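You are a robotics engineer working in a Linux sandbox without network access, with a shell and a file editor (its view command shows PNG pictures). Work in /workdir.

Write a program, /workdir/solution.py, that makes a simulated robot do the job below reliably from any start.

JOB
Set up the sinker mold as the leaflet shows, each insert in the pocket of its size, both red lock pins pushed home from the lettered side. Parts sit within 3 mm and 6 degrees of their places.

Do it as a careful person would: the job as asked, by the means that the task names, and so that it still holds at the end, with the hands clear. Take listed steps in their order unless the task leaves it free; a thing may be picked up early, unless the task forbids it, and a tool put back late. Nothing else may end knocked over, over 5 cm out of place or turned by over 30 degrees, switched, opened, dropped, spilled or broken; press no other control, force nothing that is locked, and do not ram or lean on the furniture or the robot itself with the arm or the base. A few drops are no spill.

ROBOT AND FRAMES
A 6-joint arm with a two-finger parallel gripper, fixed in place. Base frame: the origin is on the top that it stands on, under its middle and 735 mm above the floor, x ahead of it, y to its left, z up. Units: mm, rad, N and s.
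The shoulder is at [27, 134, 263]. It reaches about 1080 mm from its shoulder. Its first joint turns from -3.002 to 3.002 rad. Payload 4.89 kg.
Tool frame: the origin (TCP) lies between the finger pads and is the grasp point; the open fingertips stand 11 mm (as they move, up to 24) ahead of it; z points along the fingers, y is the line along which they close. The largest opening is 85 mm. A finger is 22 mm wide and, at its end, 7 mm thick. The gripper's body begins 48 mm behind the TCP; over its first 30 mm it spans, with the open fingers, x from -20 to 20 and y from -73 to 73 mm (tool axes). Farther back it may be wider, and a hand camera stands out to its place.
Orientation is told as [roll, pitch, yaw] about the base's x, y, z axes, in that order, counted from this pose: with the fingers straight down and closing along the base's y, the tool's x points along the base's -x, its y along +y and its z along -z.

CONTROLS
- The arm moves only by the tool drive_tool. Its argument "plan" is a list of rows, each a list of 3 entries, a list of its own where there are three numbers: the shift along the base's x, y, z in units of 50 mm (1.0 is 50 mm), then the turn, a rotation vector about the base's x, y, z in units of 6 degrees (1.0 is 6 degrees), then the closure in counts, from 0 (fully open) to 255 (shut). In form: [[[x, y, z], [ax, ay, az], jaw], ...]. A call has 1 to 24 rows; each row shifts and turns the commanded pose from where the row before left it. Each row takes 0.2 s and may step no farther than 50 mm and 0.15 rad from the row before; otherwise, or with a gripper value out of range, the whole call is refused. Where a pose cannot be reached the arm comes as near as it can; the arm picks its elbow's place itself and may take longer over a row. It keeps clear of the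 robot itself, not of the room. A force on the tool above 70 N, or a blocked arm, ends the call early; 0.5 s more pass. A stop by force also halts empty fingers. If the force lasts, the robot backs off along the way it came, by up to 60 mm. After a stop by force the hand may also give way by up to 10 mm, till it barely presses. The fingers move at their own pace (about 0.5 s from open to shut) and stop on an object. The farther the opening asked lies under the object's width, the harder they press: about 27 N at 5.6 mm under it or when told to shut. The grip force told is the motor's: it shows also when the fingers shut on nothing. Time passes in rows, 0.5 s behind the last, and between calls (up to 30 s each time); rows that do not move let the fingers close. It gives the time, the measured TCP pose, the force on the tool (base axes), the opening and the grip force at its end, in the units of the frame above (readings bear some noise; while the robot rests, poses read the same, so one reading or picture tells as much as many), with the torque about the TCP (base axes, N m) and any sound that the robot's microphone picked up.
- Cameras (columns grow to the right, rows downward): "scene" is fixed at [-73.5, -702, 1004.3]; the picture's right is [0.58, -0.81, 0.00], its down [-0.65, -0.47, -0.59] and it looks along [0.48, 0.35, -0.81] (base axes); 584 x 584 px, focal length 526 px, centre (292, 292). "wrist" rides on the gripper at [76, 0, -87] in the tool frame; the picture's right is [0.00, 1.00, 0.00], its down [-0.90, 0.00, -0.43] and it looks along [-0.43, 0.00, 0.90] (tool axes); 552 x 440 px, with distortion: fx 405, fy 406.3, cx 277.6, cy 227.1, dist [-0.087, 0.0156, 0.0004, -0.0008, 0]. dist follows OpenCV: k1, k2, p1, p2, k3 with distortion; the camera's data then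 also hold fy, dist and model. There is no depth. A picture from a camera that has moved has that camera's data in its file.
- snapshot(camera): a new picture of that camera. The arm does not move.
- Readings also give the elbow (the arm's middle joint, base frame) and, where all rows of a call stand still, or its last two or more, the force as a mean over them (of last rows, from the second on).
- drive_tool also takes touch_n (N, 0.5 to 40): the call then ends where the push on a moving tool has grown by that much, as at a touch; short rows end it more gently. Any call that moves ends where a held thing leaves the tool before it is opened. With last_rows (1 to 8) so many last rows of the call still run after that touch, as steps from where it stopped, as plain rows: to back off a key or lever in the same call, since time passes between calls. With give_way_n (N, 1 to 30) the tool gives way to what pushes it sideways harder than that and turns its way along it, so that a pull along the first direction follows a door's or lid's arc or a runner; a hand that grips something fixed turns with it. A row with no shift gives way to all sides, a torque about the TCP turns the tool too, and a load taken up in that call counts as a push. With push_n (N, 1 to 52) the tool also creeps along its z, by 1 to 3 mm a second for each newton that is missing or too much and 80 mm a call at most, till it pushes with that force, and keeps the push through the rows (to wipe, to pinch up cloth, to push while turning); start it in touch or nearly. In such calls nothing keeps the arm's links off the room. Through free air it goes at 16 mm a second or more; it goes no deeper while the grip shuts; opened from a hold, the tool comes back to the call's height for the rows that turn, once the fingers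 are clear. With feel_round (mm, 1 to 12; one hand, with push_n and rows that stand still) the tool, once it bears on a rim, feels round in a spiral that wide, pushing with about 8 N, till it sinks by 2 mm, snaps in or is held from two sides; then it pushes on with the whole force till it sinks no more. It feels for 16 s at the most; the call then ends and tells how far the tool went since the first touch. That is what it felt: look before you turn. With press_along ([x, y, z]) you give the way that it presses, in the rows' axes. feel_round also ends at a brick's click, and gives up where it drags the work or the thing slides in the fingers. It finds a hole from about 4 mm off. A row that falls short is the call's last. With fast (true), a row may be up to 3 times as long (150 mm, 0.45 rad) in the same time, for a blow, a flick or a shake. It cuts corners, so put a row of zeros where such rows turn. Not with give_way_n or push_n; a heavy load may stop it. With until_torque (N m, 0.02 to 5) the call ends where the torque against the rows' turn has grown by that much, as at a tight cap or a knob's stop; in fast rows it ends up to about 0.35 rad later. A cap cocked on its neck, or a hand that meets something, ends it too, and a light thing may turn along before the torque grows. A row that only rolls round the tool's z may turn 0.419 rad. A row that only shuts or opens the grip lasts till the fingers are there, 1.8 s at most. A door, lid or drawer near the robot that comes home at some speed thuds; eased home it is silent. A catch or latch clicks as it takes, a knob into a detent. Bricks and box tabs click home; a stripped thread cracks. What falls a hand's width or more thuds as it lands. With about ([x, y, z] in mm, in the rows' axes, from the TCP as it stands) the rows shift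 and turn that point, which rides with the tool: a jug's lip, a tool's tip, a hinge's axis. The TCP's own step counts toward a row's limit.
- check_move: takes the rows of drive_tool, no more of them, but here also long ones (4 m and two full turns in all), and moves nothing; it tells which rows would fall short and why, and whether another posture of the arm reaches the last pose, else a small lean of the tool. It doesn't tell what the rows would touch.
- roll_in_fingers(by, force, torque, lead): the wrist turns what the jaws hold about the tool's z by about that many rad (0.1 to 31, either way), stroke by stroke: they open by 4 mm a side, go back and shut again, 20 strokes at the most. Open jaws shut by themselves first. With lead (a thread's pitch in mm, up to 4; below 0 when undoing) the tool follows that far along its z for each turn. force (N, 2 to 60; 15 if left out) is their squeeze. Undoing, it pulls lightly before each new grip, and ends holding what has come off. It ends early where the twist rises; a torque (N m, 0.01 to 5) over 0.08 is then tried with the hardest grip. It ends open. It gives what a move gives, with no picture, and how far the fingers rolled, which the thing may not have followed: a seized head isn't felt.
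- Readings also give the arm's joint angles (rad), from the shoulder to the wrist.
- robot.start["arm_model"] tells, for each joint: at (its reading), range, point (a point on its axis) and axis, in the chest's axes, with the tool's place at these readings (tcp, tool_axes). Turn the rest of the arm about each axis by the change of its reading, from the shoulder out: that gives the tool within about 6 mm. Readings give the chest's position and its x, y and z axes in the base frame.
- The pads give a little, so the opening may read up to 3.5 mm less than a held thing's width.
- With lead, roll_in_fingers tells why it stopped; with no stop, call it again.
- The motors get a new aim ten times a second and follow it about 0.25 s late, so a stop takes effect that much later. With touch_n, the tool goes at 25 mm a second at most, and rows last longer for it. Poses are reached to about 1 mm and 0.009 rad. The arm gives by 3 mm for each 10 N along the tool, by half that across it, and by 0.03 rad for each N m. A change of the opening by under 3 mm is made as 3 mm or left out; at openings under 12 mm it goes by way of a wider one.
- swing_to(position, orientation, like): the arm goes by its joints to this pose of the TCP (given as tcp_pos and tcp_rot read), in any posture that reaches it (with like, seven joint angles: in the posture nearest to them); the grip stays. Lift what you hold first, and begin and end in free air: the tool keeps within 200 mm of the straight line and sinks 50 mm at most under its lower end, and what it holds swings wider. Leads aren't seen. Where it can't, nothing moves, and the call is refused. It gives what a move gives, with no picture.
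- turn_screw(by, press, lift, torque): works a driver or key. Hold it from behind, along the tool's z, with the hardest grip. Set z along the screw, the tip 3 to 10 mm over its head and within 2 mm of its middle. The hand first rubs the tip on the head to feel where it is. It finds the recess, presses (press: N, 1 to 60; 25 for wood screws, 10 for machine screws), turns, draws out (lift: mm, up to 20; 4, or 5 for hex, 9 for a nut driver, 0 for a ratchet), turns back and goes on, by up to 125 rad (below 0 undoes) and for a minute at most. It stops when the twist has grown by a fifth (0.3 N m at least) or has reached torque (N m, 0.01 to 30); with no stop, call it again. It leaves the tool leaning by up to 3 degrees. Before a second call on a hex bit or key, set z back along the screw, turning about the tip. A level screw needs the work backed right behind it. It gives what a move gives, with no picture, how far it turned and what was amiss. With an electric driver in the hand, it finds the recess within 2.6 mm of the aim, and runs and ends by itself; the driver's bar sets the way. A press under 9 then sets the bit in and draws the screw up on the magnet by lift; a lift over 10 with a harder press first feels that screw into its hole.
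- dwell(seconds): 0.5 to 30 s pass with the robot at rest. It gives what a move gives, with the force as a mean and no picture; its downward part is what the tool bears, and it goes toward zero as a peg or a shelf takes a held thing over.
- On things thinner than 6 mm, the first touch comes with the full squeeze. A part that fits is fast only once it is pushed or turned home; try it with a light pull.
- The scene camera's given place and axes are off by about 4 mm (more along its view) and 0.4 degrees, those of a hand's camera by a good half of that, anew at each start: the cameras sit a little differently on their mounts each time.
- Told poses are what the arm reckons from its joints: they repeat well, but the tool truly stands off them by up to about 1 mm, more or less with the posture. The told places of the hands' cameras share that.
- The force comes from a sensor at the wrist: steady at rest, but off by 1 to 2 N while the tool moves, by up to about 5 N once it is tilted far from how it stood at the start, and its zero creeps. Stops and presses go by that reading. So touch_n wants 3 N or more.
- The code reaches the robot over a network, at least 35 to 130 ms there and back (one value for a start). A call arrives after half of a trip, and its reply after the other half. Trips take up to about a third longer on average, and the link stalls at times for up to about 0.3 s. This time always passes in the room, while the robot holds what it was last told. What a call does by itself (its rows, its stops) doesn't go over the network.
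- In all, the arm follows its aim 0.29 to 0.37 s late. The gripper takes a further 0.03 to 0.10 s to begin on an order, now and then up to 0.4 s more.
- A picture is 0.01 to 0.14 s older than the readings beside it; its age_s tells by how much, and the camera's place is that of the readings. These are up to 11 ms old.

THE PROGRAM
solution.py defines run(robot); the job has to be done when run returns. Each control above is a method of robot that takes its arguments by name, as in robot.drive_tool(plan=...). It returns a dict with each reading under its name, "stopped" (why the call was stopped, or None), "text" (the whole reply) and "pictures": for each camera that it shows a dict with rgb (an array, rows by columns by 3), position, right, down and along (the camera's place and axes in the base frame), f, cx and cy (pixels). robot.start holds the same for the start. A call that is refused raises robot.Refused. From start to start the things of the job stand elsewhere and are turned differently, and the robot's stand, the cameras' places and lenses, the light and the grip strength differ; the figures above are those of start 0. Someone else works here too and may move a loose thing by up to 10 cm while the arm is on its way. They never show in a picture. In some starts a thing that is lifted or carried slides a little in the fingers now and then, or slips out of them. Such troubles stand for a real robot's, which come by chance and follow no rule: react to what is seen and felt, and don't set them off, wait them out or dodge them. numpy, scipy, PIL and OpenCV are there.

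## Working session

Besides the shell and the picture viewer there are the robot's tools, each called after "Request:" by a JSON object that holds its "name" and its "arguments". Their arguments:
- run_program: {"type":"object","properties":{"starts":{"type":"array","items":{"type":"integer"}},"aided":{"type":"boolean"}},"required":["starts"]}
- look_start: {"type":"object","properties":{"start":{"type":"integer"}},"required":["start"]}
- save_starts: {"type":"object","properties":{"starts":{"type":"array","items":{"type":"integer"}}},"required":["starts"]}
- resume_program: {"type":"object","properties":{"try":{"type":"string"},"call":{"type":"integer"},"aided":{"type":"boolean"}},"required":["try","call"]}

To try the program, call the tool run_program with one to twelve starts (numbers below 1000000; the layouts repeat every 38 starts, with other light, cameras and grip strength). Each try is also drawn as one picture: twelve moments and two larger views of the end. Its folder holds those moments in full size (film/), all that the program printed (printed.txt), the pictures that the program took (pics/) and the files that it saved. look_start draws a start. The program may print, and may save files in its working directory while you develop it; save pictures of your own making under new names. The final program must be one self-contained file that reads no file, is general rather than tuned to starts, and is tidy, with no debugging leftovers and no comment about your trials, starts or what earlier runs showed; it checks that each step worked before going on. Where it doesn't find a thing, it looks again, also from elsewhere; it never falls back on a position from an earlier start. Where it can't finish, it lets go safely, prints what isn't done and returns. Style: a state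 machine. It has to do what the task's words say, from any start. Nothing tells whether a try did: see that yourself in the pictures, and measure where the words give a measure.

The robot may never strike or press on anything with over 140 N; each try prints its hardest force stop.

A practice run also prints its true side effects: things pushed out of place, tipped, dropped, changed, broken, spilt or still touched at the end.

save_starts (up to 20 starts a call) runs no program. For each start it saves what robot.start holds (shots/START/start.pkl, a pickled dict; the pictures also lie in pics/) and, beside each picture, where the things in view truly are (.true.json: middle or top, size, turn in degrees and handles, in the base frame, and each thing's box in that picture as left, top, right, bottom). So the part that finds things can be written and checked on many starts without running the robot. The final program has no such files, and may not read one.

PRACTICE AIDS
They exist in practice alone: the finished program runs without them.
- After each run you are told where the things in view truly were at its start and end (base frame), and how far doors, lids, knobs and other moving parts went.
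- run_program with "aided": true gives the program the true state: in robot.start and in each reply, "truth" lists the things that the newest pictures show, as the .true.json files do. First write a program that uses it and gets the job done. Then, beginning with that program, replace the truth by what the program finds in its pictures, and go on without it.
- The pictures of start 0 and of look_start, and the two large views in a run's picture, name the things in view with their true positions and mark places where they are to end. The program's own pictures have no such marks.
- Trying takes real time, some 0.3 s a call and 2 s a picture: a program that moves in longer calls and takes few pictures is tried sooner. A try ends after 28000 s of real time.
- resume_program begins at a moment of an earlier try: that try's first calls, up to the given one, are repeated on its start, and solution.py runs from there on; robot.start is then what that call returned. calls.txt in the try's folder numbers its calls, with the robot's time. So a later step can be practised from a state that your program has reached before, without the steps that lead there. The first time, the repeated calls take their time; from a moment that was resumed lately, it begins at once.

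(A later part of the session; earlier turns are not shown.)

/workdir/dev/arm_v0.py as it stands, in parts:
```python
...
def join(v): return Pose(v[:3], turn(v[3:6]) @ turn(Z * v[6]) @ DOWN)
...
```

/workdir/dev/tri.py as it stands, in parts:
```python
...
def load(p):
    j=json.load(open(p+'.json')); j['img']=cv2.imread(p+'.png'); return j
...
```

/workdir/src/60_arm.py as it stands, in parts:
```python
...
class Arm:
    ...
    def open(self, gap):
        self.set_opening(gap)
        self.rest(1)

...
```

```bash
cd /workdir && cat src/75_bench.py
```

```text
# ---------------------------------------------------------------- the bench

class Bench:
    """The things on the table as last seen, and the moves and looks among them."""

    def __init__(self, robot):
        self.robot, self.arm = robot, Arm(robot)
        self.camera_error, self.pads_middle = np.zeros(7), 0.0
        self.mount = View(robot.start["pictures"]["wrist"], self.camera_error).told.inverse() @ self.arm.tool
        self.board = self.block = self.leaflet = self.load = None
        self.done, self.loose, self.mistaken = [], [], []

    def seated(self, *left_out):
        return [Thing(step.kind, self.block.pose @ step.seat) for step in self.done if step not in left_out]

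    def shapes(self, *left_out):
        """The solids of all things but those left out, which may be named as things, kinds or steps."""
        things = [self.board, self.block, self.leaflet] + self.seated(*left_out) + self.loose
        return shapes_of(thing for thing in things if thing and thing not in left_out and thing.kind not in left_out)

    def load_shapes(self, view):
        return placed(view.tool @ self.load.pose, self.load.kind.shapes) if self.load else []

    def ground(self):
        """What a loose part may rest on."""
        plates = [thing for thing in self.seated() + self.loose if thing.kind is PLATE]
        return Solids(shapes_of([self.board, self.block] + plates))

    def holders(self, kinds):
        """Parts of these kinds as they would sit in the board's racks and cradles."""
        return [Thing(kind, self.board.pose @ pose) for kind in kinds for pose in HOLDERS.get(kind, ())]

    def mold_top(self):
        """The mold's uppermost slab, in the block's frame."""
        return next((Thing(PLATE, step.seat) for step in self.done if step.kind is PLATE), Thing(BLOCK, Pose()))

    # ---- moving and looking

    def planner(self, *left_out):
        return Planner(self.arm, self.shapes(*left_out))

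    def way_to(self, goal):
        hub = tool_pose(self.board.pose((60, -40, 200)), self.board.pose.yaw - 45)
        return self.planner().route(goal, max(self.arm.gap, 85.2 - self.arm.jaw / 3), self.load, hub)

    def go(self, goal):
        hops = self.way_to(goal)
        if not hops:
            raise Blocked
        self.arm.through([leg for hop in hops for leg in zip(hop, (20 if self.load else 30, 48, 30))])

    def look(self, goal=None):
        if goal:
            self.go(goal)
        picture = self.robot.snapshot(camera="wrist")["pictures"]["wrist"]
        return View(picture, self.camera_error, self.mount, self.arm.gap)

    def look_at(self, point, height, yaw, back=0.0):
        """A view of a point, the camera facing yaw if the arm can manage that; None if it cannot be seen."""
        if not self.load:
            self.arm.set_opening(85)
        yaws = [yaw + a for a in (0, 30, -30, 90, -90, 180)]
        goals = self.planner().viewpoints(point, height, yaws, 85, self.load, back)
        goal = next(filter(self.way_to, itertools.islice(goals, 4)), None)
        return goal and self.look(goal)

    def scene_view(self):
        return View(self.robot.snapshot(camera="scene")["pictures"]["scene"], np.zeros(7))

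    def rise(self, height):
        self.arm.through([(self.arm.aim + Z * height, 15)])

    def let_go(self, extra):
        """Opens by extra and lifts the fingers clear."""
        self.arm.open(self.load.width + extra)
        self.load = None
        self.rise(45)

    # ---- measuring

    def doubt(self, seen, views):
        """How much speaks against a sighting: it is far off the board, printed on the leaflet, or misled before."""
        sheet = placed(self.leaflet.pose, SHEET_SHAPES)
        printed = not any(view.sees(seen.pose(seen.kind.probes), sheet).any() for view in views)
        misled = sum(thing.kind is seen.kind and np.linalg.norm(thing.middle - seen.middle) < 20 for thing in self.mistaken)
        return printed + 0.15 * misled + max(Solids(self.board.shapes).distance(seen.middle[None])[0] - 80, 0) / 700

    def take_stock(self, views, kinds, least=0.45):
        """Replaces the loose parts of these kinds that the views should show by those that they do show."""
        self.loose = [thing for thing in self.loose if thing.kind not in kinds
                      or not any(view.sees(thing.middle[None], self.shapes(thing), border=40)[0] for view in views)]
        if PLATE in kinds:
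            centre = np.mean([view.on_level(view.centre, 25) for view in views], axis=0)
            levels = [Pose.level((*centre[:2], z), self.board.pose.yaw) for z in (22, BOARD_TOP)]
            found = [find_flat(PLATE, views, level, (220, 220, 90), self.shapes()) for level in levels]
            found = [max(found, key=lambda seen: seen.evidence)]
        else:
            known = [thing for thing in self.seated() + self.loose if thing.kind is not PLATE]
            found = search(views, kinds, self.ground(), self.shapes(self.leaflet), known, self.holders(kinds))
        for seen in found:
            seen.score -= self.doubt(seen, views)
        dev_seen("stock", [seen for seen in found if seen.score > 0.3])  # DEV
        self.loose += [seen for seen in found if seen.score > least]

    def recognise(self, thing, views):
        """What the views show at a loose thing's place, put on the list in its stead; None if nothing is there."""
        self.loose.remove(thing)
        others = self.shapes(self.leaflet)
        if thing.kind is PLATE:
            seen = Sighting(fit(thing, views, LEVEL, others, reaches=(16, 10, 5, 3, 2)), views, others)
        else:
            pixel = views[0].project(thing.pose(head_of(thing.kind)[0])[None])[0]
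            guesses = resting_guesses(views[0], pixel, ALIKE[thing.kind.colour], self.ground())
            seen = identify([thing], views, others, guesses)
        dev_seen("recognise", [seen], support(seen, views[:1], others))  # DEV
        if seen.score < 0.45 or support(seen, views[:1], others)[0] < 0.4:
            self.mistaken.append(thing)
            return None
        self.loose.append(seen)
        return seen

    def measure_load(self, view):
        """Measures how the part lies in the fingers, where it may have slid. False if it is not to be seen.

        The sides of a shiny pin mislead, so a pin is measured by its ends and taken to be centred by the pads.
        """
        kind, held, others = self.load.kind, view.tool @ self.load.pose, self.shapes()
        view, slack = (view.ends_only(), (1, 0.01, 1, 0.01, 2, 0.01)) if kind in PINS else (view, (1, 0.4, 1, 0.3, 3, 0.3))
        pads = view.tool(Z * (finger_tip(self.load.width) - 8))
        readings = []
        for slide, pivot in itertools.product((0, 3, 6, 10, 15), (0, 8, -8, 18, -18)):
            R = turn(view.tool.y * math.radians(pivot))
            guess = Thing(kind, Pose(pads + R @ (held.p - pads) - Z * slide, R @ held.R))
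            thing = fit(guess, [view], slack, others, axes=view.tool.R)
            doubt = 0.12 * bool(slide or pivot) + 0.004 * (slide + abs(pivot))
            readings.append((support(thing, [view], others)[0] - doubt, thing))
        share, best = max(readings, key=lambda reading: reading[0])
        dev_load(best, share, held, view, readings[0][0])  # DEV
        if share > 0.35:
            self.load = Load(kind, view.tool.inverse() @ best.pose)
            self.pads_middle = self.load.middle[1] if kind in INSERTS else self.pads_middle
        return share > 0.35

    def track_mold(self, base, views):
        """Measures the mold anew: as a whole, by its top, then by the base. False if it is not where it was."""
        in_hand, before, top = self.load_shapes(views[0]), self.block, self.mold_top()
        self.block = Thing(BLOCK, fit(Thing(assembly(self.done), before.pose), views, (2, 2, 0.2, 0.1, 0.1, 0.5),
                                      shapes_of(self.loose) + in_hand, reaches=(12, 8, 4, 2)).pose)
        for piece in (top, base):
            others = self.shapes(piece.kind) + in_hand
            seen = fit(Thing(piece.kind, self.block.pose @ piece.pose), views, (0.6, 0.6, 0.1, 0.05, 0.05, 0.2), others,
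                       reaches=(3, 2, 2))
            self.block = Thing(BLOCK, seen.pose @ piece.pose.inverse())
            share, count = support(seen, views, others)
            dev("mold", piece.kind.name, share, count, before.pose.local(self.block.pose.p), self.block.pose.yaw - before.pose.yaw)  # DEV
            if piece is top and (share < 0.5 or count < 25):
                self.block = before
                return False
        return True

    def standing_out(self, step, views):
        """How far the step's part stands out of its seat; None if it is not in there at all."""
        seat, others, readings = self.block.pose @ step.seat, self.shapes(step), []
        for out in np.arange(0, step.depth, 4):
            seen = fit(Thing(step.kind, seat + seat.z * out), views, (0.5, 0.5, 3, 2, 2, 1), others, axes=seat.R)
            share, count = support(seen, views, others)
            off = seat.local(seen.middle) - step.kind.middle
            if not out: dev("seated?", step.name, share, count, off, angle(seen.pose.z, seat.z))  # DEV
            if count > 20 and np.linalg.norm(off[:2]) < 2.5 and off[2] > -3:
                readings.append((share - 0.08 * bool(out), off[2]))
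        share, out = max(readings, default=(0, 0))
        return out if share > 0.45 else None
```

```bash
cd /workdir && cat src/80_job.py; cat dev/devhead.py
```

```text
# ---------------------------------------------------------------- the job

SHOULDER_SWEEP = 224
# How often a state may be entered for one step; 24 times where not listed.
PATIENCE = {"find_board": 9, "measure_leaflet": 8, "survey": 4, "find_mold": 8, "back_off": 8, "check_seat": 8,
            "make_room": 7, "park": 2}
# Where the part is aimed after each miss, in its seat's axes.
RETRY_OFFSETS = vec((0, 0, 0), (1.2, 0, 0), (-1.2, 0, 0), (0, 1.2, 0), (0, -1.2, 0), (2.4, 0, 0), (-2.4, 0, 0))


class GiveUp(Exception):
    """The job cannot be finished."""


class Job(Bench):
    """The state machine. Each state is a method that returns the next state."""

    def __init__(self, robot):
        super().__init__(robot)
        self.todo, self.visits, self.final_checks = leaflet_steps(), collections.Counter(), 0
        self.leaflet_home = self.target = self.stations = self.last_seen = self.trouble = None
        self.leaflet_shift, self.close_views, self.releases = np.zeros(3), [], {}

    step = property(lambda self: self.todo[0])

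    def run(self):
        state = self.find_board
        while state:
            self.visits[state.__name__] += 1
            dev("--", state.__name__)  # DEV
            try:
                if self.visits[state.__name__] > PATIENCE.get(state.__name__, 24):
                    raise GiveUp(f"no headway in {state.__name__}")
                state = state()
            except Dropped:
                state = self.after_drop
            except (Blocked, self.robot.Refused):
                dev_trace()  # DEV
                state = self.back_off
            except GiveUp as reason:
                if self.trouble:
                    state = None if state == self.park else self.park
                else:
                    state, self.trouble, self.visits = self.give_up, str(reason), collections.Counter()
        if self.todo:
            print(f"Not done ({self.trouble}): {', '.join(step.name for step in self.todo)}.")
        else:
            print(f"The mold is set up, but: {self.trouble}." if self.trouble else "The mold is set up.")

    # ---- getting to know the bench

    def find_board(self):
        """Finds board and leaflet in the scene picture; failing that, the hand's camera looks round too."""
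        views, attempt = [self.scene_view()], self.visits["find_board"]
        if attempt > 1:
            high = np.r_[self.arm.aim.p[:2], 520]
            self.arm.through([(Pose(high, self.arm.aim.R), 48), (tool_pose(high, 45 * attempt - 225, 20), 48)])
            views = [self.scene_view(), self.look()]
        pose, score = scan(views, BOARD_PATTERN, Pose((450, 0, 0)), (550, 700, 180))
        if score < 2:
            return self.find_board
        self.board = fit(Thing(BOARD, pose), views, (20, 20, 0.1, 0.1, 0.1, 4), reaches=(10, 6, 4, 2))
        pose, _ = scan(views, LEAFLET_PATTERN, self.board.pose + self.board.pose.y * 190, (130, 90, 25))
        self.leaflet = Thing(LEAFLET, pose)
        return self.measure_leaflet

    def measure_leaflet(self):
        """The leaflet has to stand outside the shoulder's sweep during the job, and in its old place after it."""
        attempt, pose = self.visits["measure_leaflet"], self.leaflet.pose
        self.arm.set_opening(85)
        view = self.look(tool_pose(pose((50 + 20 * (attempt % 3), 40, 500)), pose.yaw + 90))
        pose, _ = scan([view], LEAFLET_PATTERN, pose, (110, 90, 15))
        leaflet = fit(Thing(LEAFLET, pose), [view], LEVEL, reaches=(10, 6, 4, 2))
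        dev_seen("leaflet", [leaflet], support(leaflet, [view]))  # DEV
        if support(leaflet, [view])[0] < 0.4:
            return self.measure_leaflet
        self.leaflet, self.leaflet_home = leaflet, self.leaflet_home or leaflet.pose
        if self.trouble or not self.todo:
            self.leaflet_shift = (self.leaflet_home.p - leaflet.pose.p) * (1, 1, 0)
            return self.slide_leaflet if np.linalg.norm(self.leaflet_shift) > 12 else self.park
        shifts = np.outer(np.arange(0, 250), leaflet.pose.x)
        corner = (leaflet.pose @ SHEET)((-210, 0, 297))
        radius = np.linalg.norm((corner + shifts - self.arm.joints.origin)[:, :2], axis=1)
        self.leaflet_shift = shifts[np.argmax(radius > SHOULDER_SWEEP + 12)]
        return self.slide_leaflet if radius[0] < SHOULDER_SWEEP else self.survey

    def slide_leaflet(self):
        """Takes the leaflet by its top edge and moves it, just off the table."""
        sheet, arm = self.leaflet.pose @ SHEET, self.arm
        tools = [Pose(sheet((0, 1.5, 272 + finger_tip(3))), basis(-sheet.z, sign * sheet.y)) for sign in (1, -1)]
        tool = min(tools, key=lambda pose: abs(arm.joints.solve(pose)[0][5]))
        arm.set_opening(44)
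        self.go(tool + sheet.z * 50)
        dev_look(self)  # DEV
        if arm.line(tool, 5, touch_n=4):
            if arm.close_on(LEAFLET.width):
                arm.through([(tool + Z * 5, 3), (tool + Z * 5 + self.leaflet_shift, 15)])
                dev("leaflet load", arm.force, arm.gap)  # DEV
                arm.line(tool + self.leaflet_shift, 2)
                self.leaflet = Thing(LEAFLET, self.leaflet.pose + self.leaflet_shift)
            arm.open(44)
        arm.through([(arm.aim + sheet.z * 60, 15)])
        return self.measure_leaflet

    def survey(self):
        """Looks over the whole board, calibrates the hand's camera on the block and lists the loose parts."""
        board, yaw = self.board.pose, self.board.pose.yaw
        aside = -15 - 25 * (self.visits["survey"] % 3 - 1)
        views = [self.look_at(board((x, aside, 0)), 245, yaw) for x in (220, 40, -140, -310)]
        views = [view for view in views if view]
        self.block = find_flat(BLOCK, views, board @ BLOCK_ON_BOARD, (130, 130, 40))
        dev_seen("block", [self.block])  # DEV
        block = self.block.pose
        close = [self.look(tool_pose(block((x, 0, 123)), block.yaw + a)) for x, a in ((-25, 0), (0, -90), (25, 180))]
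        self.block = fit(self.block, close, (5, 5, 0.3, 0.1, 0.1, 3), calibrate=True, reaches=(14, 10, 8, 5, 3, 2, 2, 2))
        dev_seen("block", [self.block], support(self.block, close), self.camera_error)  # DEV
        if support(self.block, close)[0] < 0.6:
            self.camera_error[:] = 0
            return self.survey
        boards = [fit(Thing(BOARD, pose), views, (20, 20, 0.1, 0.1, 0.1, 3), self.block.shapes, reaches=reaches)
                  for pose, reaches in ((board, (24, 16, 8, 4, 2)), (self.block.pose @ BLOCK_ON_BOARD.inverse(), (4, 2)))]
        self.board = max(boards, key=lambda thing: support(thing, views)[0])
        dev_seen("board", [self.board], support(self.board, views))  # DEV
        for kinds in [[PLATE], *ALIKE.values()]:
            self.take_stock(views, kinds)
        return self.next_step

    # ---- fetching a part

    def next_step(self):
        self.visits.clear()
        self.stations, self.last_seen = None, self.block.pose.p
        return self.choose_part if self.todo else self.check_mold

    def choose_part(self):
        seat = self.block.pose(self.step.seat.p)
        parts = [thing for thing in self.loose if thing.kind is self.step.kind]
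        if not parts:
            return self.search_part
        best = max(parts, key=lambda part: min(part.score, 0.65) - np.linalg.norm(part.middle - seat) / 5000)
        self.last_seen = best.middle
        return self.aim_at(best)

    def search_part(self):
        """Looks for the step's part, first where it was last and then farther and farther off."""
        kinds, board = ALIKE.get(self.step.kind.colour, [PLATE]), self.board.pose
        if self.stations is None:
            grid = board(vec(*itertools.product(range(-450, 451, 180), (-230, -30, 150), [0])))
            points = [self.last_seen * (1, 1, 0)] + sorted(grid, key=lambda point: np.linalg.norm(point - self.last_seen))
            self.stations = iter([(point, board.yaw + yaw, least) for yaw, least in ((90, 0.55), (0, 0.35)) for point in points])
        for point, yaw, least in self.stations:
            view = self.look_at(point, 200, yaw, back=20)
            if view:
                self.take_stock([view], kinds, least)
            if any(thing.kind is self.step.kind for thing in self.loose):
                return self.choose_part
        raise GiveUp(f"the {self.step.kind.name} is not to be found")

    def aim_at(self, part):
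        self.target, self.close_views = part, []
        dev("target", part.kind.name)  # DEV
        stowed = any(np.linalg.norm(part.middle - held.middle) < 4 for held in self.holders([part.kind]))
        return self.approach if part.tilt < 5 or stowed else self.inspect

    def inspect(self):
        """Looks at a part that lies or leans from its head's end and from the side."""
        before = self.target
        facing = math.degrees(math.atan2(-before.pose.z[1], -before.pose.z[0]))
        views = [self.look_at(before.middle, 105, facing + a, back) for a, back in ((90, 0), (0, 40))]
        self.close_views = [view for view in views[::-1] if view]
        if self.close_views:
            self.target = self.recognise(before, self.close_views)
        return self.approach if self.target and self.target.kind is before.kind else self.choose_part

    def useful_grips(self, part, or_any):
        """Grips that seat the part, then those that stand it up for a better grip, then (or_any) those that lay it down."""
        planner, kind, board = self.planner(part), part.kind, self.board.pose
        grips = plate_grips(part) if kind is PLATE else turned_grips(part, board.yaw)
        usable = cheapest_first([(grip.cost, grip) for grip in grips], planner.grip_cost)
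        uses = [lambda load: kind is self.step.kind and planner.seating(load, self.block.pose, self.step),
                lambda load: kind not in PINS and any(planner.rests(load, board, lying=False)),
                lambda load: or_any and kind is not PLATE and any(planner.rests(load, board, lying=True))]
        return (grip for use, grips in zip(uses, itertools.tee(usable, 3)) for grip in grips if use(grip.load))

    def plan_grip(self):
        """The best grip on the target that the arm can get to."""
        for grip in itertools.islice(self.useful_grips(self.target, or_any=True), 12):
            self.arm.set_opening(grip.opening + 10)
            if self.way_to(grip.hover):
                return grip
        return None

    def approach(self):
        """Hovers over the grip and looks again, until the part is where it was thought to be."""
        grip, before = self.plan_grip(), self.target
        if not grip:
            return self.make_room
        dev("grip", grip.tool.p, grip.tool.z, grip.tool.x, grip.opening, grip.load.pose.p)  # DEV
        self.target = self.recognise(before, [self.look(grip.hover)] + self.close_views)
        if not self.target or self.target.kind is not before.kind or angle(self.target.pose.z, before.pose.z) > 12:
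            return self.choose_part
        return self.approach if np.linalg.norm(self.target.middle - before.middle) > 8 else self.take

    def make_room(self):
        """No grip has room: moves the part's nearest neighbour away, or else looks for the part afresh."""
        near = Solids(self.target.shapes)
        gaps = {thing: near.distance(thing.pose(thing.kind.probes)).min() for thing in self.loose
                if thing is not self.target and thing.kind is not PLATE}
        if min(gaps.values(), default=99) < 40 and self.visits["make_room"] % 3:
            return self.aim_at(min(gaps, key=gaps.get))
        self.loose.remove(self.target)
        self.mistaken.append(self.target)
        return self.choose_part

    def take(self):
        grip, arm, part = self.plan_grip(), self.arm, self.target
        if not grip:
            return self.make_room
        arm.set_opening(grip.opening)
        self.go(Pose(np.r_[grip.tool.p[:2], max(arm.aim.p[2], grip.tool.p[2] + 30)], grip.tool.R))
        if arm.line(grip.tool, 5, touch_n=5) and arm.close_on(grip.load.width):
            self.loose.remove(part)
            self.load, self.stations = Load.gripped(part, arm.tool), None
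            self.load.pose += Y * self.pads_middle
            dev("held", arm.gap, self.load.pose.p - grip.load.pose.p, arm.force)  # DEV
            return self.align if part.kind is self.step.kind else self.set_down
        dev("missed", arm.gap, arm.tool.p - grip.tool.p)  # DEV
        arm.open(grip.opening)
        self.rise(50)
        view = self.look_at(part.middle, 170, self.board.pose.yaw + 90)
        for kinds in ALIKE.values() if view else ():
            self.take_stock([view], kinds)
        return self.choose_part

    def resting_place(self):
        """Where to set the load down: upright if it can be, else lying so that the next grip gets it further."""
        load, planner = self.load, self.planner()
        upright = planner.rests(load, self.board.pose, lying=False) if load.kind not in PINS else ()
        lying = list(itertools.islice(planner.rests(load, self.board.pose, lying=True), 30))
        helpful = (tool for tool in lying if self.todo and load.kind is self.step.kind
                   and any(self.useful_grips(Thing(load.kind, tool @ load.pose), or_any=False)))
        tools = itertools.chain(itertools.islice(upright, 8), helpful, lying)
        return next((tool for tool in tools if self.way_to(tool + Z * 16)), None)

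    def set_down(self):
        """Rests the part on the board, to take it again in a better way."""
        kind, arm, tool = self.load.kind, self.arm, self.resting_place()
        if not tool:
            raise GiveUp(f"there is no room to set the {kind.name} down")
        self.go(tool + Z * 16)
        dev_look(self)  # DEV
        arm.follow([tool + Z * height for height in np.r_[13, 10, 7, np.arange(5, -5, -1.2)]], touch_n=3.5)
        dev("set down", arm.tool.p - tool.p)  # DEV
        self.loose.append(Thing(kind, tool @ self.load.pose))
        self.let_go(16)
        return self.give_up if self.trouble else self.choose_part

    # ---- seating it

    def align(self):
        """Holds the part just off its seat, and measures it and the mold in one picture."""
        home = self.planner().seating(self.load, self.block.pose, self.step)
        if not home or self.visits["miss"] >= len(RETRY_OFFSETS):
            self.visits["miss"] = 0
            return self.set_down
        view = self.look(home + self.block.pose.R @ self.step.stand_off)
        if not self.measure_load(view):
            return self.set_down
        return self.enter if self.track_mold(self.step.base, [view]) else self.find_mold

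    def find_mold(self):
        """Looks from higher up for a mold that is not where it was."""
        top, attempt = self.mold_top(), self.visits["find_mold"]
        around = self.block.pose @ top.pose
        view = self.look_at(around.p, 230, around.yaw + 50 + 40 * attempt, back=30)
        seen = view and find_flat(top.kind, [view], around, (130, 130, 40), shapes_of(self.loose) + self.load_shapes(view))
        dev_seen("mold", [seen])  # DEV
        if not seen or seen.score < 0.45:
            return self.find_mold
        self.block = Thing(BLOCK, seen.pose @ top.pose.inverse())
        return self.align if self.load else self.check_seat if self.todo else self.check_mold

    def enter(self):
        """Eases the part in; where it meets the rim, draws it back to aim anew."""
        step, arm, block = self.step, self.arm, self.block.pose
        home, seat = self.planner().seating(self.load, block, step), block @ step.seat
        if not home:
            return self.set_down
        start = home + seat(RETRY_OFFSETS[self.visits["miss"]] + Z * (step.depth + 3.5)) - seat.p
        arm.through([(start + Z * max(arm.aim.p[2] - start.p[2], 6), 20)])
        if not arm.line(start, 2.5, touch_n=3.5):
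            dev("early touch", arm.tool.p - start.p, arm.force)  # DEV
            arm.through([(arm.aim + Z * 1.3, 5)])
            if arm.aim.p[2] > start.p[2] + 4:
                self.rise(20)
                return self.set_down
        short = arm.push_in(-seat.z, step.depth + 3.5)
        dev("entered", step.name, short, seat.local(arm.tool(self.load.pose.p)))  # DEV
        if short < 3:
            return self.release
        self.visits["miss"] += 1
        arm.through([(arm.aim + seat.z * (step.depth + 9 - short), 6)])
        return self.align

    def release(self):
        self.releases[self.step] = self.block.pose.inverse() @ self.arm.tool, self.load
        self.let_go(8)
        return self.check_seat

    def check_seat(self):
        """Looks, if need be from a second side, whether the part sits where it should."""
        step = self.step
        self.last_seen = self.block.pose(step.seat.p)
        out = self.standing_out(step, [self.look()])
        if out is None or out > 2.5:
            views = [self.look_at(self.last_seen, 130, self.block.pose.yaw + a, back=50) for a in (90, 20)]
            views = [view for view in views if view]
            if not (views and self.track_mold(step.base, views)):
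                return self.find_mold
            out = self.standing_out(step, views)
        if out is None:
            return self.search_part
        if out > 2.5:
            return self.press_home(out)
        self.done.append(self.todo.pop(0))
        return self.next_step

    def press_home(self, out):
        """Takes hold of a part that stands out of its seat, and pushes it on."""
        step, arm, way = self.step, self.arm, -(self.block.pose @ self.step.seat).z
        if step not in self.releases:
            return self.search_part
        tool, load = self.releases[step]
        tool = self.block.pose @ tool - way * out
        arm.set_opening(load.width + 10)
        self.go(tool + Z * 45)
        if arm.line(tool, 5, touch_n=5) and arm.close_on(load.width):
            arm.push_in(way, max(out, 4))
        arm.open(load.width + 8)
        self.rise(45)
        return self.check_seat

    def check_mold(self):
        """A last look at all the parts that show; one that has left its place is taken up again."""
        block, self.final_checks = self.block.pose, self.final_checks + 1
        if self.final_checks > 4:
            raise GiveUp("the last look at the mold leaves doubt")
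        views = [self.look_at(block((x, 0, 50)), 130, block.yaw + 90, back=40) for x in (50, -50)]
        views = [view for view in views if view]
        if not (views and self.track_mold(self.mold_top(), views)):
            return self.find_mold
        for step in self.done:
            out = 0 if step.kind in INSERTS else self.standing_out(step, views)
            if out is None or out > 2.5:
                self.done.remove(step)
                self.todo.append(step)
                return self.check_seat
        return self.measure_leaflet

    # ---- troubles and the end

    def after_drop(self):
        dev("DROPPED")  # DEV
        self.last_seen, self.load, self.stations = self.arm.tool(self.load.pose.p), None, None
        self.rise(30)
        if self.trouble:
            return self.give_up
        return self.check_seat if self.visits["enter"] else self.search_part

    def back_off(self):
        """Draws back after a move that failed, and takes the work up again."""
        self.arm.retreat()
        if self.trouble:
            return self.give_up
        if self.load:
            return self.align if self.load.kind is self.step.kind else self.set_down
        if not self.todo or not self.loose and not self.done:
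            return self.measure_leaflet if self.leaflet else self.find_board
        return self.check_seat if self.step in self.releases else self.choose_part

    def give_up(self):
        if self.load:
            return self.set_down
        return self.measure_leaflet if self.leaflet_home else self.park

    def park(self):
        """Ends with an open, empty hand; what it still holds is first lowered till it touches."""
        if self.load:
            self.arm.line(self.arm.aim - Z * self.arm.aim.p[2], 5, touch_n=4)
            self.let_go(16)
        self.arm.open(85)
        return None


def run(robot):
    Job(robot).run()


# ---- DEV logging
import traceback, time
np.set_printoptions(precision=2, suppress=True, linewidth=200)
_D = dict(clock=0, truth=[], n=0, tool=None)
_NAME = {"1/4 oz insert": "quarter", "1/2 oz insert": "half", "1 oz insert": "one ounce", "2 oz insert": "two ounce", "leaflet": "leaflet", "board": "board"}
def dev(*a):
    def f(x):
        if isinstance(x, (float, np.floating)): return f"{x:.2f}"
        if isinstance(x, tuple): return "(" + " ".join(f(y) for y in x) + ")"
        return str(x)
    print(f"{_D['clock']:.0f}#{_D['n']}", *map(f, a))
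def dev_trace(): dev("BLOCKED", " < ".join(f"{f.name}:{f.lineno}" for f in traceback.extract_tb(__import__("sys").exc_info()[2])[::-1]), __import__("sys").exc_info()[1])
def _truth(thing):
    ts = [t for t in _D["truth"] if _NAME.get(thing.kind.name, thing.kind.name) in t["name"]]
    if not ts: return ""
    t = min(ts, key=lambda t: np.linalg.norm(thing.middle - t["centre"]))
    return f"T{(thing.middle - t['centre']).round(1)} t{t['tilt']}"
def dev_seen(tag, things, *more):
    for t in things:
        if t: dev(" ", tag, t.kind.name, t.middle.round(1), f"tilt {t.tilt:.0f} yaw {t.pose.yaw:.1f}", float(t.score), _truth(t), *more)
def dev_load(best, share, held, view, first):
    if best: dev("  load", share, first, view.tool.R.T @ (best.pose.p - held.p), np.degrees(view.tool.R.T @ swing(held.z, best.pose.z)), _truth(best))
def dev_look(job): job.look()
class _Spy:
    def __init__(s, robot): s.r = robot; s.start = robot.start; s.Refused = robot.Refused
    def drive_tool(s, **k):
        _D["n"] += 1; r = s.r.drive_tool(**k); _D["clock"] = r["clock"]
        if r["clock"] > 800: raise SystemExit("too long")
        if r["stopped"] and "as much as was asked" not in r["stopped"]: dev("STOP", r["stopped"][:200])
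        if "heard" in r["text"] or "sound" in r["text"]: dev("SOUND", [l for l in r["text"].split("\n") if "heard" in l or "sound" in l])
        return r
    def snapshot(s, **k):
        _D["n"] += 1; r = s.r.snapshot(**k); _D["truth"] = r.get("truth", [])
        return r
_run = run
def run(robot):
    _run(_Spy(robot)); dev("end; cpu", time.process_time())
```

```bash
cd /workdir && cat dev/lib.py dev/t17.py dev/t20.py dev/log.sh dev/ed.py dev/build.py; ls runs | tail -40; ls shots | head -50; python -c "
import json;d=json.load(open('shots/0/pics/000_scene.true.json'));print(json.dumps(d)[:3000])"
```

```text
import glob, json, os, sys, time
_src=''.join(open(f).read() for f in sorted(glob.glob('/workdir/src/*.py')))
_src+=open('/workdir/dev/devhead.py').read()
exec(compile(_src,'solution','exec'),globals())
np.set_printoptions(precision=2,suppress=True,linewidth=170)
CAM=Pose((76,0,-87),np.array([[0,1,0],[-.9026,0,-.4304],[-.4304,0,.9026]]).T)
def loadpic(p):
    j=json.load(open(p[:-4]+'.json')); j['rgb']=cv2.imread(p)[:,:,::-1].copy(); return j
def mkview(p,error,gap=85):
    j=loadpic(p); tool=Pose(j['position'],np.c_[j['right'],j['down'],j['along']])@CAM.inverse()
    v=View(j,error,CAM.inverse() if 'wrist' in p else None,gap); v.path=p
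    return v
def draw(v,things,others=(),sc=2,crop=None,gamma=0.75,hand=False):
    im=cv2.imread(v.path); im=(255*(im/255.)**gamma).astype(np.uint8); im=cv2.resize(im,None,fx=sc,fy=sc,interpolation=cv2.INTER_CUBIC)
    for t in things:
        P,_,_=v.outline(t,list(others)+[s for o in things if o is not t for s in o.shapes])
        for u in v.project(P): cv2.circle(im,tuple(np.round((u+.5)*sc-.5).astype(int)),1,(255,0,255) ,-1)
    if hand:
        for s in v.hand:
            h=cv2.convexHull(v.project(corners(s)).astype(np.float32)); cv2.polylines(im,[np.round(h*sc).astype(np.int32)],True,(0,255,255),1)
    if crop is not None:
        if isinstance(crop,int):
            c=v.project(things[0].middle[None])[0]; crop=(c[0]-crop,c[1]-crop,c[0]+crop,c[1]+crop)
        x0,y0,x1,y1=[max(0,int(a*sc)) for a in crop]; im=im[y0:y1,x0:x1]
    return im
def sheet(ims,n,out='view/a.png'):
    H=max(i.shape[0] for i in ims); W=max(i.shape[1] for i in ims)
    ims=[cv2.copyMakeBorder(i,0,H-i.shape[0],0,W-i.shape[1],0) for i in ims]
    while len(ims)%n: ims.append(np.zeros_like(ims[0]))
    cv2.imwrite(out,np.vstack([np.hstack(ims[i:i+n]) for i in range(0,len(ims),n)]))
def run010(s):
    L=json.load(open(f'runs/010_start{s}/log.json')); P=sorted(glob.glob(f'runs/010_start{s}/pics/*_wrist.png'))[1:]
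    err=np.zeros(7); T={}
    for l,p in zip(L,P):
        l['view']=mkview(p,err)
        for t in l['truth']: T.setdefault(t['name'],[]).append(t)
    return L,T,err
def marks(v,t,others=(),sc=4,half=50):
    c=v.project(t.middle[None])[0]; M=np.array([[sc,0,(half-c[0])*sc],[0,sc,(half-c[1])*sc]])
    im=cv2.imread(v.path); im=(255*(im/255.)**.8).astype(np.uint8); im=cv2.warpAffine(im,M,(2*half*sc,2*half*sc),flags=cv2.INTER_CUBIC)
    P,n,_=v.outline(t,others)
    if len(P):
        uv=v.project(P); o,cl=v.edges(uv,n,2)
        for u,oo,k in zip(uv,o,cl): cv2.circle(im,tuple(np.round(M@[*u,1]).astype(int)),1,(0,255,0) if k>.7 and abs(oo)<.7 else (0,0,255) if k<.4 else (255,0,255) if abs(oo)>=.7 else (0,255,255),-1)
    return im
def picof(run,n):
    calls=[int(l.split()[0]) for l in open(f'runs/{run}/calls.txt') if 'snapshot' in l]
    return [p for p in sorted(glob.glob(f'runs/{run}/pics/*.png')) if '/000_' not in p][calls.index(n)]
import sys,pickle; sys.path.insert(0,'dev')
from t9 import *
def bench(s):
    st=pickle.load(open(f'shots/{s}/start.pkl','rb'))
    class R: start=st
    b=Job(R); T={}
    for c in('scene','wrist'):
        for t in json.load(open(f'shots/{s}/pics/000_{c}.true.json'))['things']: T[t['name']]=t
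    pl=T['sprue plate']; B=Pose.level([*pl['centre'][:2],0],pl['yaw'])@Pose((10,-85,0))
    b.board=Thing(BOARD,B); b.block=Thing(BLOCK,B@Pose((0,-35,12))); lf=T.get('mold leaflet')
    L=Pose.level([*lf['centre'][:2],0],lf['yaw'])@Pose((0,-96.5,0)) if lf else B@Pose((0,188,0))
    while np.hypot(*((L@SHEET)((-210,0,297))[:2]-(60,0)))<230: L=L+L.x
    b.leaflet=Thing(LEAFLET,L); K=b.block.pose
    b.loose=[Thing(PLATE,K@Pose((-10,120,10)))]+[Thing(LOCK_PIN,K@Pose((x,141,15),basis(-Y,X))) for x in(-200,200)]+[Thing(CORE_PIN,K@Pose((x,y,4))) for x in (180,235) for y in (-40,21)]
    b.arm.aim=tool_pose(B((0,0,200)),B.yaw)
    return b,T
def describe(b,p):
    b.target=p; g=b.plan_grip()
    if not g: return 'NONE'
    pl=b.planner(p); w='seat' if pl.seating(g.load,b.block.pose,b.step) else 'stand' if p.kind not in PINS and pl.setting_down(g.load,b.board.pose,False) else 'LAY'
    return f"{w}{'-ends' if g.load.by_ends else ''} p{angle(g.load.pose.z,-Z):.0f} r{pl.room(g.tool,g.opening):.0f}"+(f' x{g.load.pose.p[0]:.0f}' if p.kind is PLATE else '')
if __name__=='__main__':
    b,T=bench(5); p=Thing(INSERTS[3],Pose.along((185.5,-371.5,16),unit(vec(-1,-.08,0)))); b.loose.append(p); b.todo=b.todo[3:]; pl=b.planner(p)
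    for g in turned_grips(p,0):
        if not g.load.by_ends: print(round(angle(g.load.pose.z,-Z)),g.tool.x,round(pl.room(g.tool,48),1),np.degrees(pl.joints.solve(g.tool)[0]).round())
    for k in INSERTS[::3]+[CUP,CORE_PIN,LOCK_PIN]:
        r=k.width/2; out=[]
        for name,pose in (('edge',Pose.along((450,-172+r,r),X)),('front',Pose.along((450,-452-r,r),X)),('block',Pose.along((450,-377-r,12+r),X)),('blockpost',Pose.along((380,-377-r,12+r),X)),('behind',Pose.along((450,-317+r,12+r),X)),('end',Pose.along((387-r,-360,12+r),Y)),('upside',Pose.along((330,-380,12+k.length),-Z))):
            b,T=bench(1); b.todo=[s for s in leaflet_steps() if s.kind is k]; b.done=leaflet_steps()[:5] if k not in INSERTS else []; p=Thing(k,pose); b.loose=b.loose[k not in INSERTS:]+[p]; t0=time.time()
            out.append(f'{name}: {describe(b,p)} ({time.time()-t0:.0f}s)')
        print(k.name,*out,sep=' | ')
import sys,re; sys.path.insert(0,'dev')
from lib import *
def camerr(run):
    l=[l for l in open(f'runs/{run}/printed.txt') if 'block mold' in l and l.rstrip().endswith(']')][-1]
    return np.array([float(x) for x in l[l.rindex('[')+1:l.rindex(']')].split()])
if __name__=='__main__':
    ims=[]
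    for run,n,p in (('016_start28',121,(54.7,0,11.0)),('016_start28',100,(54.5,0,12.9)),('016_start1',150,(54.2,0,12.2))):
        v=mkview(picof(run,n),camerr(run),15.8)
        t=Thing(LOCK_PIN,v.tool@Pose(p,basis(-X,Y)))
        f=fit(t,[v],(1,0.6,0.1,0.3,0.1,0.3),axes=v.tool.R)
        print(v.tool.local(f.pose.p),support(t,[v]),support(f,[v]))
        ims.append(marks(v,f,sc=4,half=125)[:,300:700])
    sheet(ims,3)
#!/bin/bash
# usage: log.sh run from to
grep -v "^\(tcp_\|ft_\|wrist_t\|finger_\|grasp_\|joint a\|elbow\)" runs/$1/printed.txt | cut -c1-${W:-170} | awk -F'#' -v a=${2:-0} -v b=${3:-9999} '$1+0>=a && $1+0<=b' | grep -v " -- \(choose_part\|next_step\|take\|enter\|align\|check_seat\|approach\)"
def sub(f,a,b,n=1):
    f='/workdir/src/'+f if '/' not in f else f
    s=open(f).read(); assert s.count(a)>=1,(f,a); assert n==0 or s.count(a)==n,(f,a,s.count(a)); open(f,'w').write(s.replace(a,b))
def cut(f,start,end,new):
    """replace from start up to (not including) end"""
    f='/workdir/src/'+f
    s=open(f).read(); i=s.index(start); j=s.index(end,i) if end else len(s); open(f,'w').write(s[:i]+new+s[j:])
import glob,sys,re
s=''.join(open(f).read() for f in sorted(glob.glob('/workdir/src/*.py')))
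if sys.argv[1:]==['final']: s=''.join(l for l in s.splitlines(True) if not l.rstrip().endswith('# DEV'))
else: s+=open('/workdir/dev/devhead.py').read()
compile(s,'solution.py','exec'); open('/workdir/solution.py','w').write(s); print(len(s.splitlines()),'lines')
002_start1
004_start1
005_start1
006_start1
007_start1
008_start1
009_start2
010_start12
010_start17
010_start18
010_start19
010_start22
010_start23
010_start26
010_start28
010_start29
010_start33
010_start5
010_start6
011_start1
012_start1
013_start1
014_start1
015_start1
015_start5
016_start0
016_start1
016_start18
016_start19
016_start23
016_start28
016_start33
016_start4
017_start1
0
1
10
11
12
13
14
15
16
17
18
19
2
20
21
22
23
24
25
26
27
28
29
3
30
31
32
33
34
35
36
37
38
39
4
5
6
7
8
9
{"time_s": 0.0, "things": [{"name": "quarter ounce insert", "centre": [78.0, -406.0, 18.0], "size": [20.0, 20.0, 36.0], "yaw": 25.0, "tilt": 0, "foot_top_z": [0.0, 36.0], "box": [206, 466, 219, 483]}, {"name": "half ounce insert", "centre": [333.0, -416.0, 30.0], "size": [24.0, 24.0, 36.0], "yaw": 63.0, "tilt": 0, "foot_top_z": [12.0, 48.0], "box": [292, 365, 303, 383]}, {"name": "one ounce insert", "centre": [94.0, -358.0, 18.0], "size": [28.0, 28.0, 36.0], "yaw": 2.0, "tilt": 0, "foot_top_z": [0.0, 36.0], "box": [191, 442, 208, 463]}, {"name": "two ounce insert", "centre": [231.0, -473.0, 18.0], "size": [32.0, 32.0, 36.0], "yaw": -90.0, "tilt": 0, "foot_top_z": [0.0, 36.0], "box": [282, 419, 299, 441]}, {"name": "sprue plate", "centre": [385.0, -227.0, 28.0], "size": [216.0, 44.0, 12.0], "yaw": 0.0, "tilt": 0, "foot_top_z": [22.0, 34.0], "box": [202, 276, 279, 353]}, {"name": "lock pin", "centre": [195.0, -235.0, 27.0], "size": [16.0, 58.0, 16.0], "yaw": 0.0, "tilt": 0, "foot_top_z": [19.0, 35.0], "box": [176, 369, 199,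 387]}, {"name": "lock pin", "centre": [595.0, -235.0, 27.0], "size": [16.0, 58.0, 16.0], "yaw": 0.0, "tilt": 0, "foot_top_z": [19.0, 35.0], "box": [289, 250, 311, 264]}, {"name": "core pin", "centre": [575.0, -386.0, 45.0], "size": [14.0, 14.0, 58.0], "yaw": 0.0, "tilt": 2, "foot_top_z": [16.0, 74.0], "box": [346, 276, 353, 288]}, {"name": "core pin", "centre": [629.0, -387.0, 45.0], "size": [14.0, 14.0, 58.0], "yaw": 0.0, "tilt": 2, "foot_top_z": [16.0, 74.0], "box": [359, 262, 366, 273]}, {"name": "core pin", "centre": [575.0, -326.0, 45.0], "size": [14.0, 14.0, 58.0], "yaw": 0.0, "tilt": 2, "foot_top_z": [16.0, 74.0], "box": [324, 264, 330, 276]}, {"name": "core pin", "centre": [630.0, -326.0, 45.0], "size": [14.0, 14.0, 58.0], "yaw": 0.0, "tilt": 2, "foot_top_z": [16.0, 74.0], "box": [337, 249, 343, 261]}, {"name": "pouring cup", "centre": [171.0, -429.0, 27.0], "size": [23.0, 22.0, 30.0], "yaw": 157.0, "tilt": 0, "foot_top_z": [12.0, 42.0], "box": [247, 431, 260, 447]}]}
```

```bash
cd /workdir && head -20 dev/t9.py; python - <<'E'
import json,glob
for s in range(38):
    T={}
    for c in('scene','wrist'):
        for t in json.load(open(f'shots/{s}/pics/000_{c}.true.json'))['things']: T[t['name']+('' if 'pin' not in t['name'] else str([round(x/10) for x in t['centre']]))]=t
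    pl=T.get('sprue plate')
    print(s,len(T),'plate',pl and (pl['centre'],pl['yaw']),' '.join(f"{k[:4]}{[int(x) for x in t['centre']]}t{t['tilt']}" for k,t in T.items() if 'insert' in k or 'cup' in k), [ (k,t['centre']) for k,t in T.items() if not any(w in k for w in ('insert','cup','pin','plate','leaflet'))])
E
```

```text
import sys; sys.path.insert(0,'dev')
from lib import *
NAME={'quarter ounce insert':INSERTS[0],'half ounce insert':INSERTS[1],'one ounce insert':INSERTS[2],'two ounce insert':INSERTS[3],'pouring cup':CUP,'core pin':CORE_PIN,'lock pin':LOCK_PIN}
def setup(s):
    L,T,err=run010(s); V=[l['view'] for l in L if l['tag']=='block']
    t=T['mold block'][-1]; b=Thing(BLOCK,Pose.level([t['centre'][0],t['centre'][1],12],t['yaw']))
    b=fit(b,V,(5,5,.3,.1,.1,3),calibrate=True,reaches=(10,8,5,3,2,2,2))
    bd=Thing(BOARD,b.pose@Pose((0,35,-12))); pl=Thing(PLATE,b.pose@Pose((-10,120,10)))
    q,_=scan([l['view'] for l in L[:4]],LEAFLET_PATTERN,bd.pose+bd.pose.y*190,(130,90,25))
    return L,T,[bd,b,pl,Thing(LEAFLET,q)]
def report(found,truth):
    for t,sc in ((f.thing,f.score) for f in found):
        d,tt=min(((np.linalg.norm(t.middle-u['centre']),u) for u in truth if u['name'] in NAME),key=lambda e:e[0])
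        ok=d<4 and NAME[tt['name']] is t.kind and (abs(t.tilt-tt['tilt'])<8 or t.kind is LOCK_PIN)
        print(f"{t.kind.name[:4]} {sc:.2f}" + ("" if ok else " FP" if d>25 else f" BAD(z{t.middle[2]:.0f} t{t.tilt:.0f} vs {tt['name'][:4]} d{d:.0f} t{tt['tilt']})"),end='; ')
if __name__=='__main__':
  for s in (5,6,12,17,19,22,23,26,28,29,33):
    L,T,fixed=setup(s); V=[l['view'] for l in L[:4]]; truth=[t for l in L[:4] for t in l['truth']]
    t0=time.time(); known=[]; print(s,end=': ')
    for kinds in (INSERTS,[LOCK_PIN],[CORE_PIN,CUP]):
0 12 plate ([385.0, -227.0, 28.0], 0.0) quar[78, -406, 18]t0 half[333, -416, 30]t0 one [94, -358, 18]t0 two [231, -473, 18]t0 pour[171, -429, 27]t0 []
1 15 plate ([485.0, -227.0, 28.0], 0.0) quar[314, -327, 30]t0 half[353, -469, 18]t0 one [496, -433, 30]t0 two [186, -436, 18]t0 pour[491, -173, 27]t0 [('mold block', [495.0, -347.0, 50.0]), ('mold parts board', [495.0, -312.0, 21.0])]
2 13 plate ([435.0, -227.0, 28.0], 0.0) quar[206, -482, 18]t0 half[463, -406, 30]t0 one [126, -393, 14]t90 two [364, -475, 18]t0 pour[305, -469, 15]t0 []
3 15 plate ([435.0, -177.0, 28.0], 0.0) quar[575, -209, 30]t0 half[127, -334, 12]t90 one [513, -428, 18]t0 two [319, -441, 18]t0 pour[277, -354, 27]t0 [('mold parts board', [445.0, -262.0, 21.0]), ('mold block', [445.0, -297.0, 50.0])]
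4 13 plate ([435.0, -227.0, 28.0], 0.0) quar[532, -288, 30]t0 half[396, -153, 12]t90 one [365, -406, 30]t0 two [233, -427, 30]t0 pour[218, -173, 27]t0 []
5 16 plate ([485.0, -227.0, 28.0], 0.0) quar[178, -297, 18]t0 half[510, -440, 30]t0 one [367, -138, 14]t90 two [169, -373, 16]t90 pour[310, -153, 15]t0 [('mold parts board', [495.0, -312.0, 21.0]), ('mold block', [495.0, -347.0, 50.0]), ('orange cloth', [955.0, -273.0, 22.0])]
6 13 plate ([435.0, -227.0, 28.0], 0.0) quar[243, -469, 18]t0 half[125, -367, 12]t90 one [304, -483, 14]t90 two [439, -430, 30]t0 pour[255, -331, 27]t0 []
7 13 plate ([485.0, -177.0, 28.0], 0.0) quar[455, -427, 10]t90 half[282, -354, 30]t0 one [185, -373, 18]t0 two [187, -310, 18]t0 pour[234, -241, 27]t0 []
8 13 plate ([435.0, -227.0, 28.0], 0.0) quar[427, -160, 18]t0 half[373, -440, 30]t0 one [230, -426, 30]t0 two [576, -417, 30]t0 pour[134, -296, 15]t0 []
9 13 plate ([435.0, -227.0, 28.0], 0.0) quar[166, -438, 30]t0 half[105, -346, 18]t0 one [408, -420, 30]t0 two [553, -415, 30]t0 pour[243, -388, 27]t0 []
10 15 plate ([485.0, -227.0, 28.0], 0.0) quar[537, -474, 18]t0 half[381, -472, 18]t0 one [441, -178, 30]t0 two [457, -487, 16]t90 pour[295, -405, 27]t0 [('mold block', [495.0, -347.0, 50.0]), ('mold parts board', [495.0, -312.0, 21.0])]
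11 15 plate ([435.0, -227.0, 28.0], 0.0) quar[186, -310, 30]t0 half[293, -440, 30]t0 one [177, -426, 30]t0 two [113, -376, 18]t0 pour[279, -151, 15]t0 [('mold parts board', [445.0, -312.0, 21.0]), ('mold block', [445.0, -347.0, 50.0])]
12 13 plate ([435.0, -227.0, 28.0], 0.0) quar[420, -181, 30]t0 half[126, -370, 18]t0 one [278, -388, 30]t0 two [470, -414, 30]t0 pour[150, -484, 11]t90 []
13 13 plate ([435.0, -227.0, 28.0], 0.0) quar[351, -427, 30]t0 half[185, -418, 30]t0 one [260, -491, 14]t90 two [497, -425, 30]t0 pour[281, -154, 15]t0 []
14 13 plate ([435.0, -227.0, 28.0], 0.0) quar[330, -417, 30]t0 half[178, -340, 30]t0 one [387, -448, 30]t0 two [589, -356, 30]t0 pour[248, -159, 15]t0 []
15 15 plate ([485.0, -177.0, 28.0], 0.0) quar[591, -375, 30]t0 half[313, -362, 30]t0 one [473, -435, 18]t0 two [403, -428, 18]t0 pour[256, -420, 15]t0 [('mold block', [495.0, -297.0, 50.0]), ('mold parts board', [495.0, -262.0, 21.0])]
16 13 plate ([435.0, -227.0, 28.0], 0.0) quar[367, -418, 30]t0 half[254, -489, 18]t0 one [428, -490, 18]t0 two [597, -250, 30]t0 pour[300, -256, 27]t0 []
17 14 plate ([485.0, -177.0, 28.0], 0.0) quar[547, -109, 18]t0 half[161, -259, 18]t0 one [428, -234, 30]t0 two [303, -436, 18]t0 pour[484, -103, 15]t0 [('mold block', [495.0, -297.0, 50.0]), ('mold parts board', [495.0, -262.0, 21.0])]
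18 12 plate ([335.0, -227.0, 28.0], 0.0) quar[205, -431, 30]t0 one [112, -477, 18]t0 two [423, -485, 16]t90 pour[69, -287, 27]t0 []
19 14 plate ([433.0, 183.0, 28.0], 45.0) quar[610, 103, 30]t0 half[295, -10, 30]t0 one [368, -20, 30]t0 two [535, -81, 18]t0 pour[310, -133, 11]t90 [('mold block', [525.0, 105.0, 50.0]), ('mold parts board', [500.0, 130.0, 21.0])]
20 12 plate ([485.0, -177.0, 28.0], 0.0) quar[373, -98, 18]t0 half[380, -357, 30]t0 one [348, -292, 30]t0 two [184, -269, 18]t0 pour[216, -341, 27]t0 []
21 13 plate ([485.0, -177.0, 28.0], 0.0) quar[578, -374, 30]t0 half[248, -422, 18]t0 one [517, -417, 18]t0 two [402, -374, 30]t0 pour[184, -320, 15]t0 []
22 15 plate ([485.0, -177.0, 28.0], 0.0) quar[155, -329, 18]t0 half[350, -89, 12]t90 one [333, -222, 30]t0 two [574, -426, 18]t0 pour[400, -424, 15]t0 [('mold block', [495.0, -297.0, 50.0]), ('mold parts board', [495.0, -262.0, 21.0])]
23 15 plate ([485.0, -127.0, 28.0], 0.0) quar[448, -366, 18]t0 half[571, -75, 30]t0 one [365, -41, 19]t68 two [177, -316, 18]t0 pour[398, -317, 27]t0 [('mold block', [495.0, -247.0, 50.0]), ('mold parts board', [495.0, -212.0, 21.0])]
24 15 plate ([485.0, -177.0, 28.0], 0.0) quar[204, -355, 18]t0 half[330, -391, 30]t0 one [393, -369, 30]t0 two [492, -422, 18]t0 pour[339, -218, 27]t0 [('mold parts board', [495.0, -262.0, 21.0]), ('mold block', [495.0, -297.0, 50.0])]
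25 15 plate ([485.0, -177.0, 28.0], 0.0) quar[334, -255, 30]t0 half[382, -98, 12]t90 one [244, -424, 18]t0 two [601, -399, 30]t0 pour[160, -217, 15]t0 [('mold parts board', [495.0, -262.0, 21.0]), ('mold block', [495.0, -297.0, 50.0])]
26 13 plate ([485.0, -227.0, 28.0], 0.0) quar[580, -420, 30]t0 half[353, -176, 30]t0 one [263, -346, 30]t0 two [642, -497, 16]t90 pour[143, -315, 15]t0 []
27 14 plate ([485.0, -177.0, 28.0], 0.0) quar[519, -385, 30]t0 half[469, -366, 30]t0 one [391, -380, 30]t0 two [173, -362, 16]t90 pour[423, -234, 27]t0 [('mold block', [495.0, -297.0, 50.0]), ('mold parts board', [495.0, -262.0, 21.0])]
28 15 plate ([435.0, -227.0, 28.0], 0.0) quar[350, -285, 30]t0 half[150, -399, 18]t0 one [215, -447, 30]t0 two [277, -430, 30]t0 pour[443, -132, 18]t153 [('mold block', [445.0, -347.0, 50.0]), ('mold parts board', [445.0, -312.0, 21.0])]
29 15 plate ([485.0, -177.0, 28.0], 0.0) quar[530, -432, 10]t91 half[337, -182, 30]t0 one [304, -384, 30]t0 two [440, -366, 30]t0 pour[180, -306, 11]t90 [('mold block', [495.0, -297.0, 50.0]), ('mold parts board', [495.0, -262.0, 21.0])]
30 15 plate ([435.0, -227.0, 28.0], 0.0) quar[403, -433, 30]t0 half[152, -276, 18]t0 one [331, -471, 18]t0 two [345, -415, 30]t0 pour[282, -220, 27]t0 [('mold parts board', [445.0, -312.0, 21.0]), ('mold block', [445.0, -347.0, 50.0])]
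31 15 plate ([485.0, -177.0, 28.0], 0.0) quar[347, -225, 30]t0 half[216, -333, 30]t0 one [350, -443, 14]t90 two [550, -398, 30]t0 pour[294, -428, 15]t0 [('mold block', [495.0, -297.0, 50.0]), ('mold parts board', [495.0, -262.0, 21.0])]
32 15 plate ([385.0, -227.0, 28.0], 0.0) quar[285, -406, 30]t0 half[282, -484, 12]t90 one [67, -412, 18]t0 two [149, -390, 30]t0 pour[338, -152, 15]t0 [('mold parts board', [395.0, -312.0, 21.0]), ('mold block', [395.0, -347.0, 50.0])]
33 14 plate ([397.0, 147.0, 28.0], 45.0) quar[368, -199, 30]t0 half[336, -103, 30]t0 one [397, -149, 30]t0 two [277, -190, 18]t0 pour[298, -45, 27]t0 [('orange cloth', [762.0, 447.0, 22.0])]
34 15 plate ([435.0, -227.0, 28.0], 0.0) quar[192, -293, 30]t0 half[390, -466, 18]t0 one [172, -478, 18]t0 two [233, -410, 30]t0 pour[168, -363, 27]t0 [('mold block', [445.0, -347.0, 50.0]), ('mold parts board', [445.0, -312.0, 21.0])]
35 13 plate ([485.0, -227.0, 28.0], 0.0) quar[431, -285, 30]t0 half[411, -485, 12]t90 one [334, -481, 18]t0 two [570, -411, 30]t0 pour[247, -385, 27]t0 []
36 15 plate ([485.0, -227.0, 28.0], 0.0) quar[380, -440, 30]t0 half[415, -286, 30]t0 one [320, -491, 14]t90 two [252, -422, 30]t0 pour[218, -344, 27]t0 [('mold parts board', [495.0, -312.0, 21.0]), ('mold block', [495.0, -347.0, 50.0])]
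37 13 plate ([435.0, -227.0, 28.0], 0.0) quar[377, -280, 30]t0 half[290, -469, 18]t0 one [376, -418, 30]t0 two [280, -417, 30]t0 pour[139, -338, 15]t0 []
```

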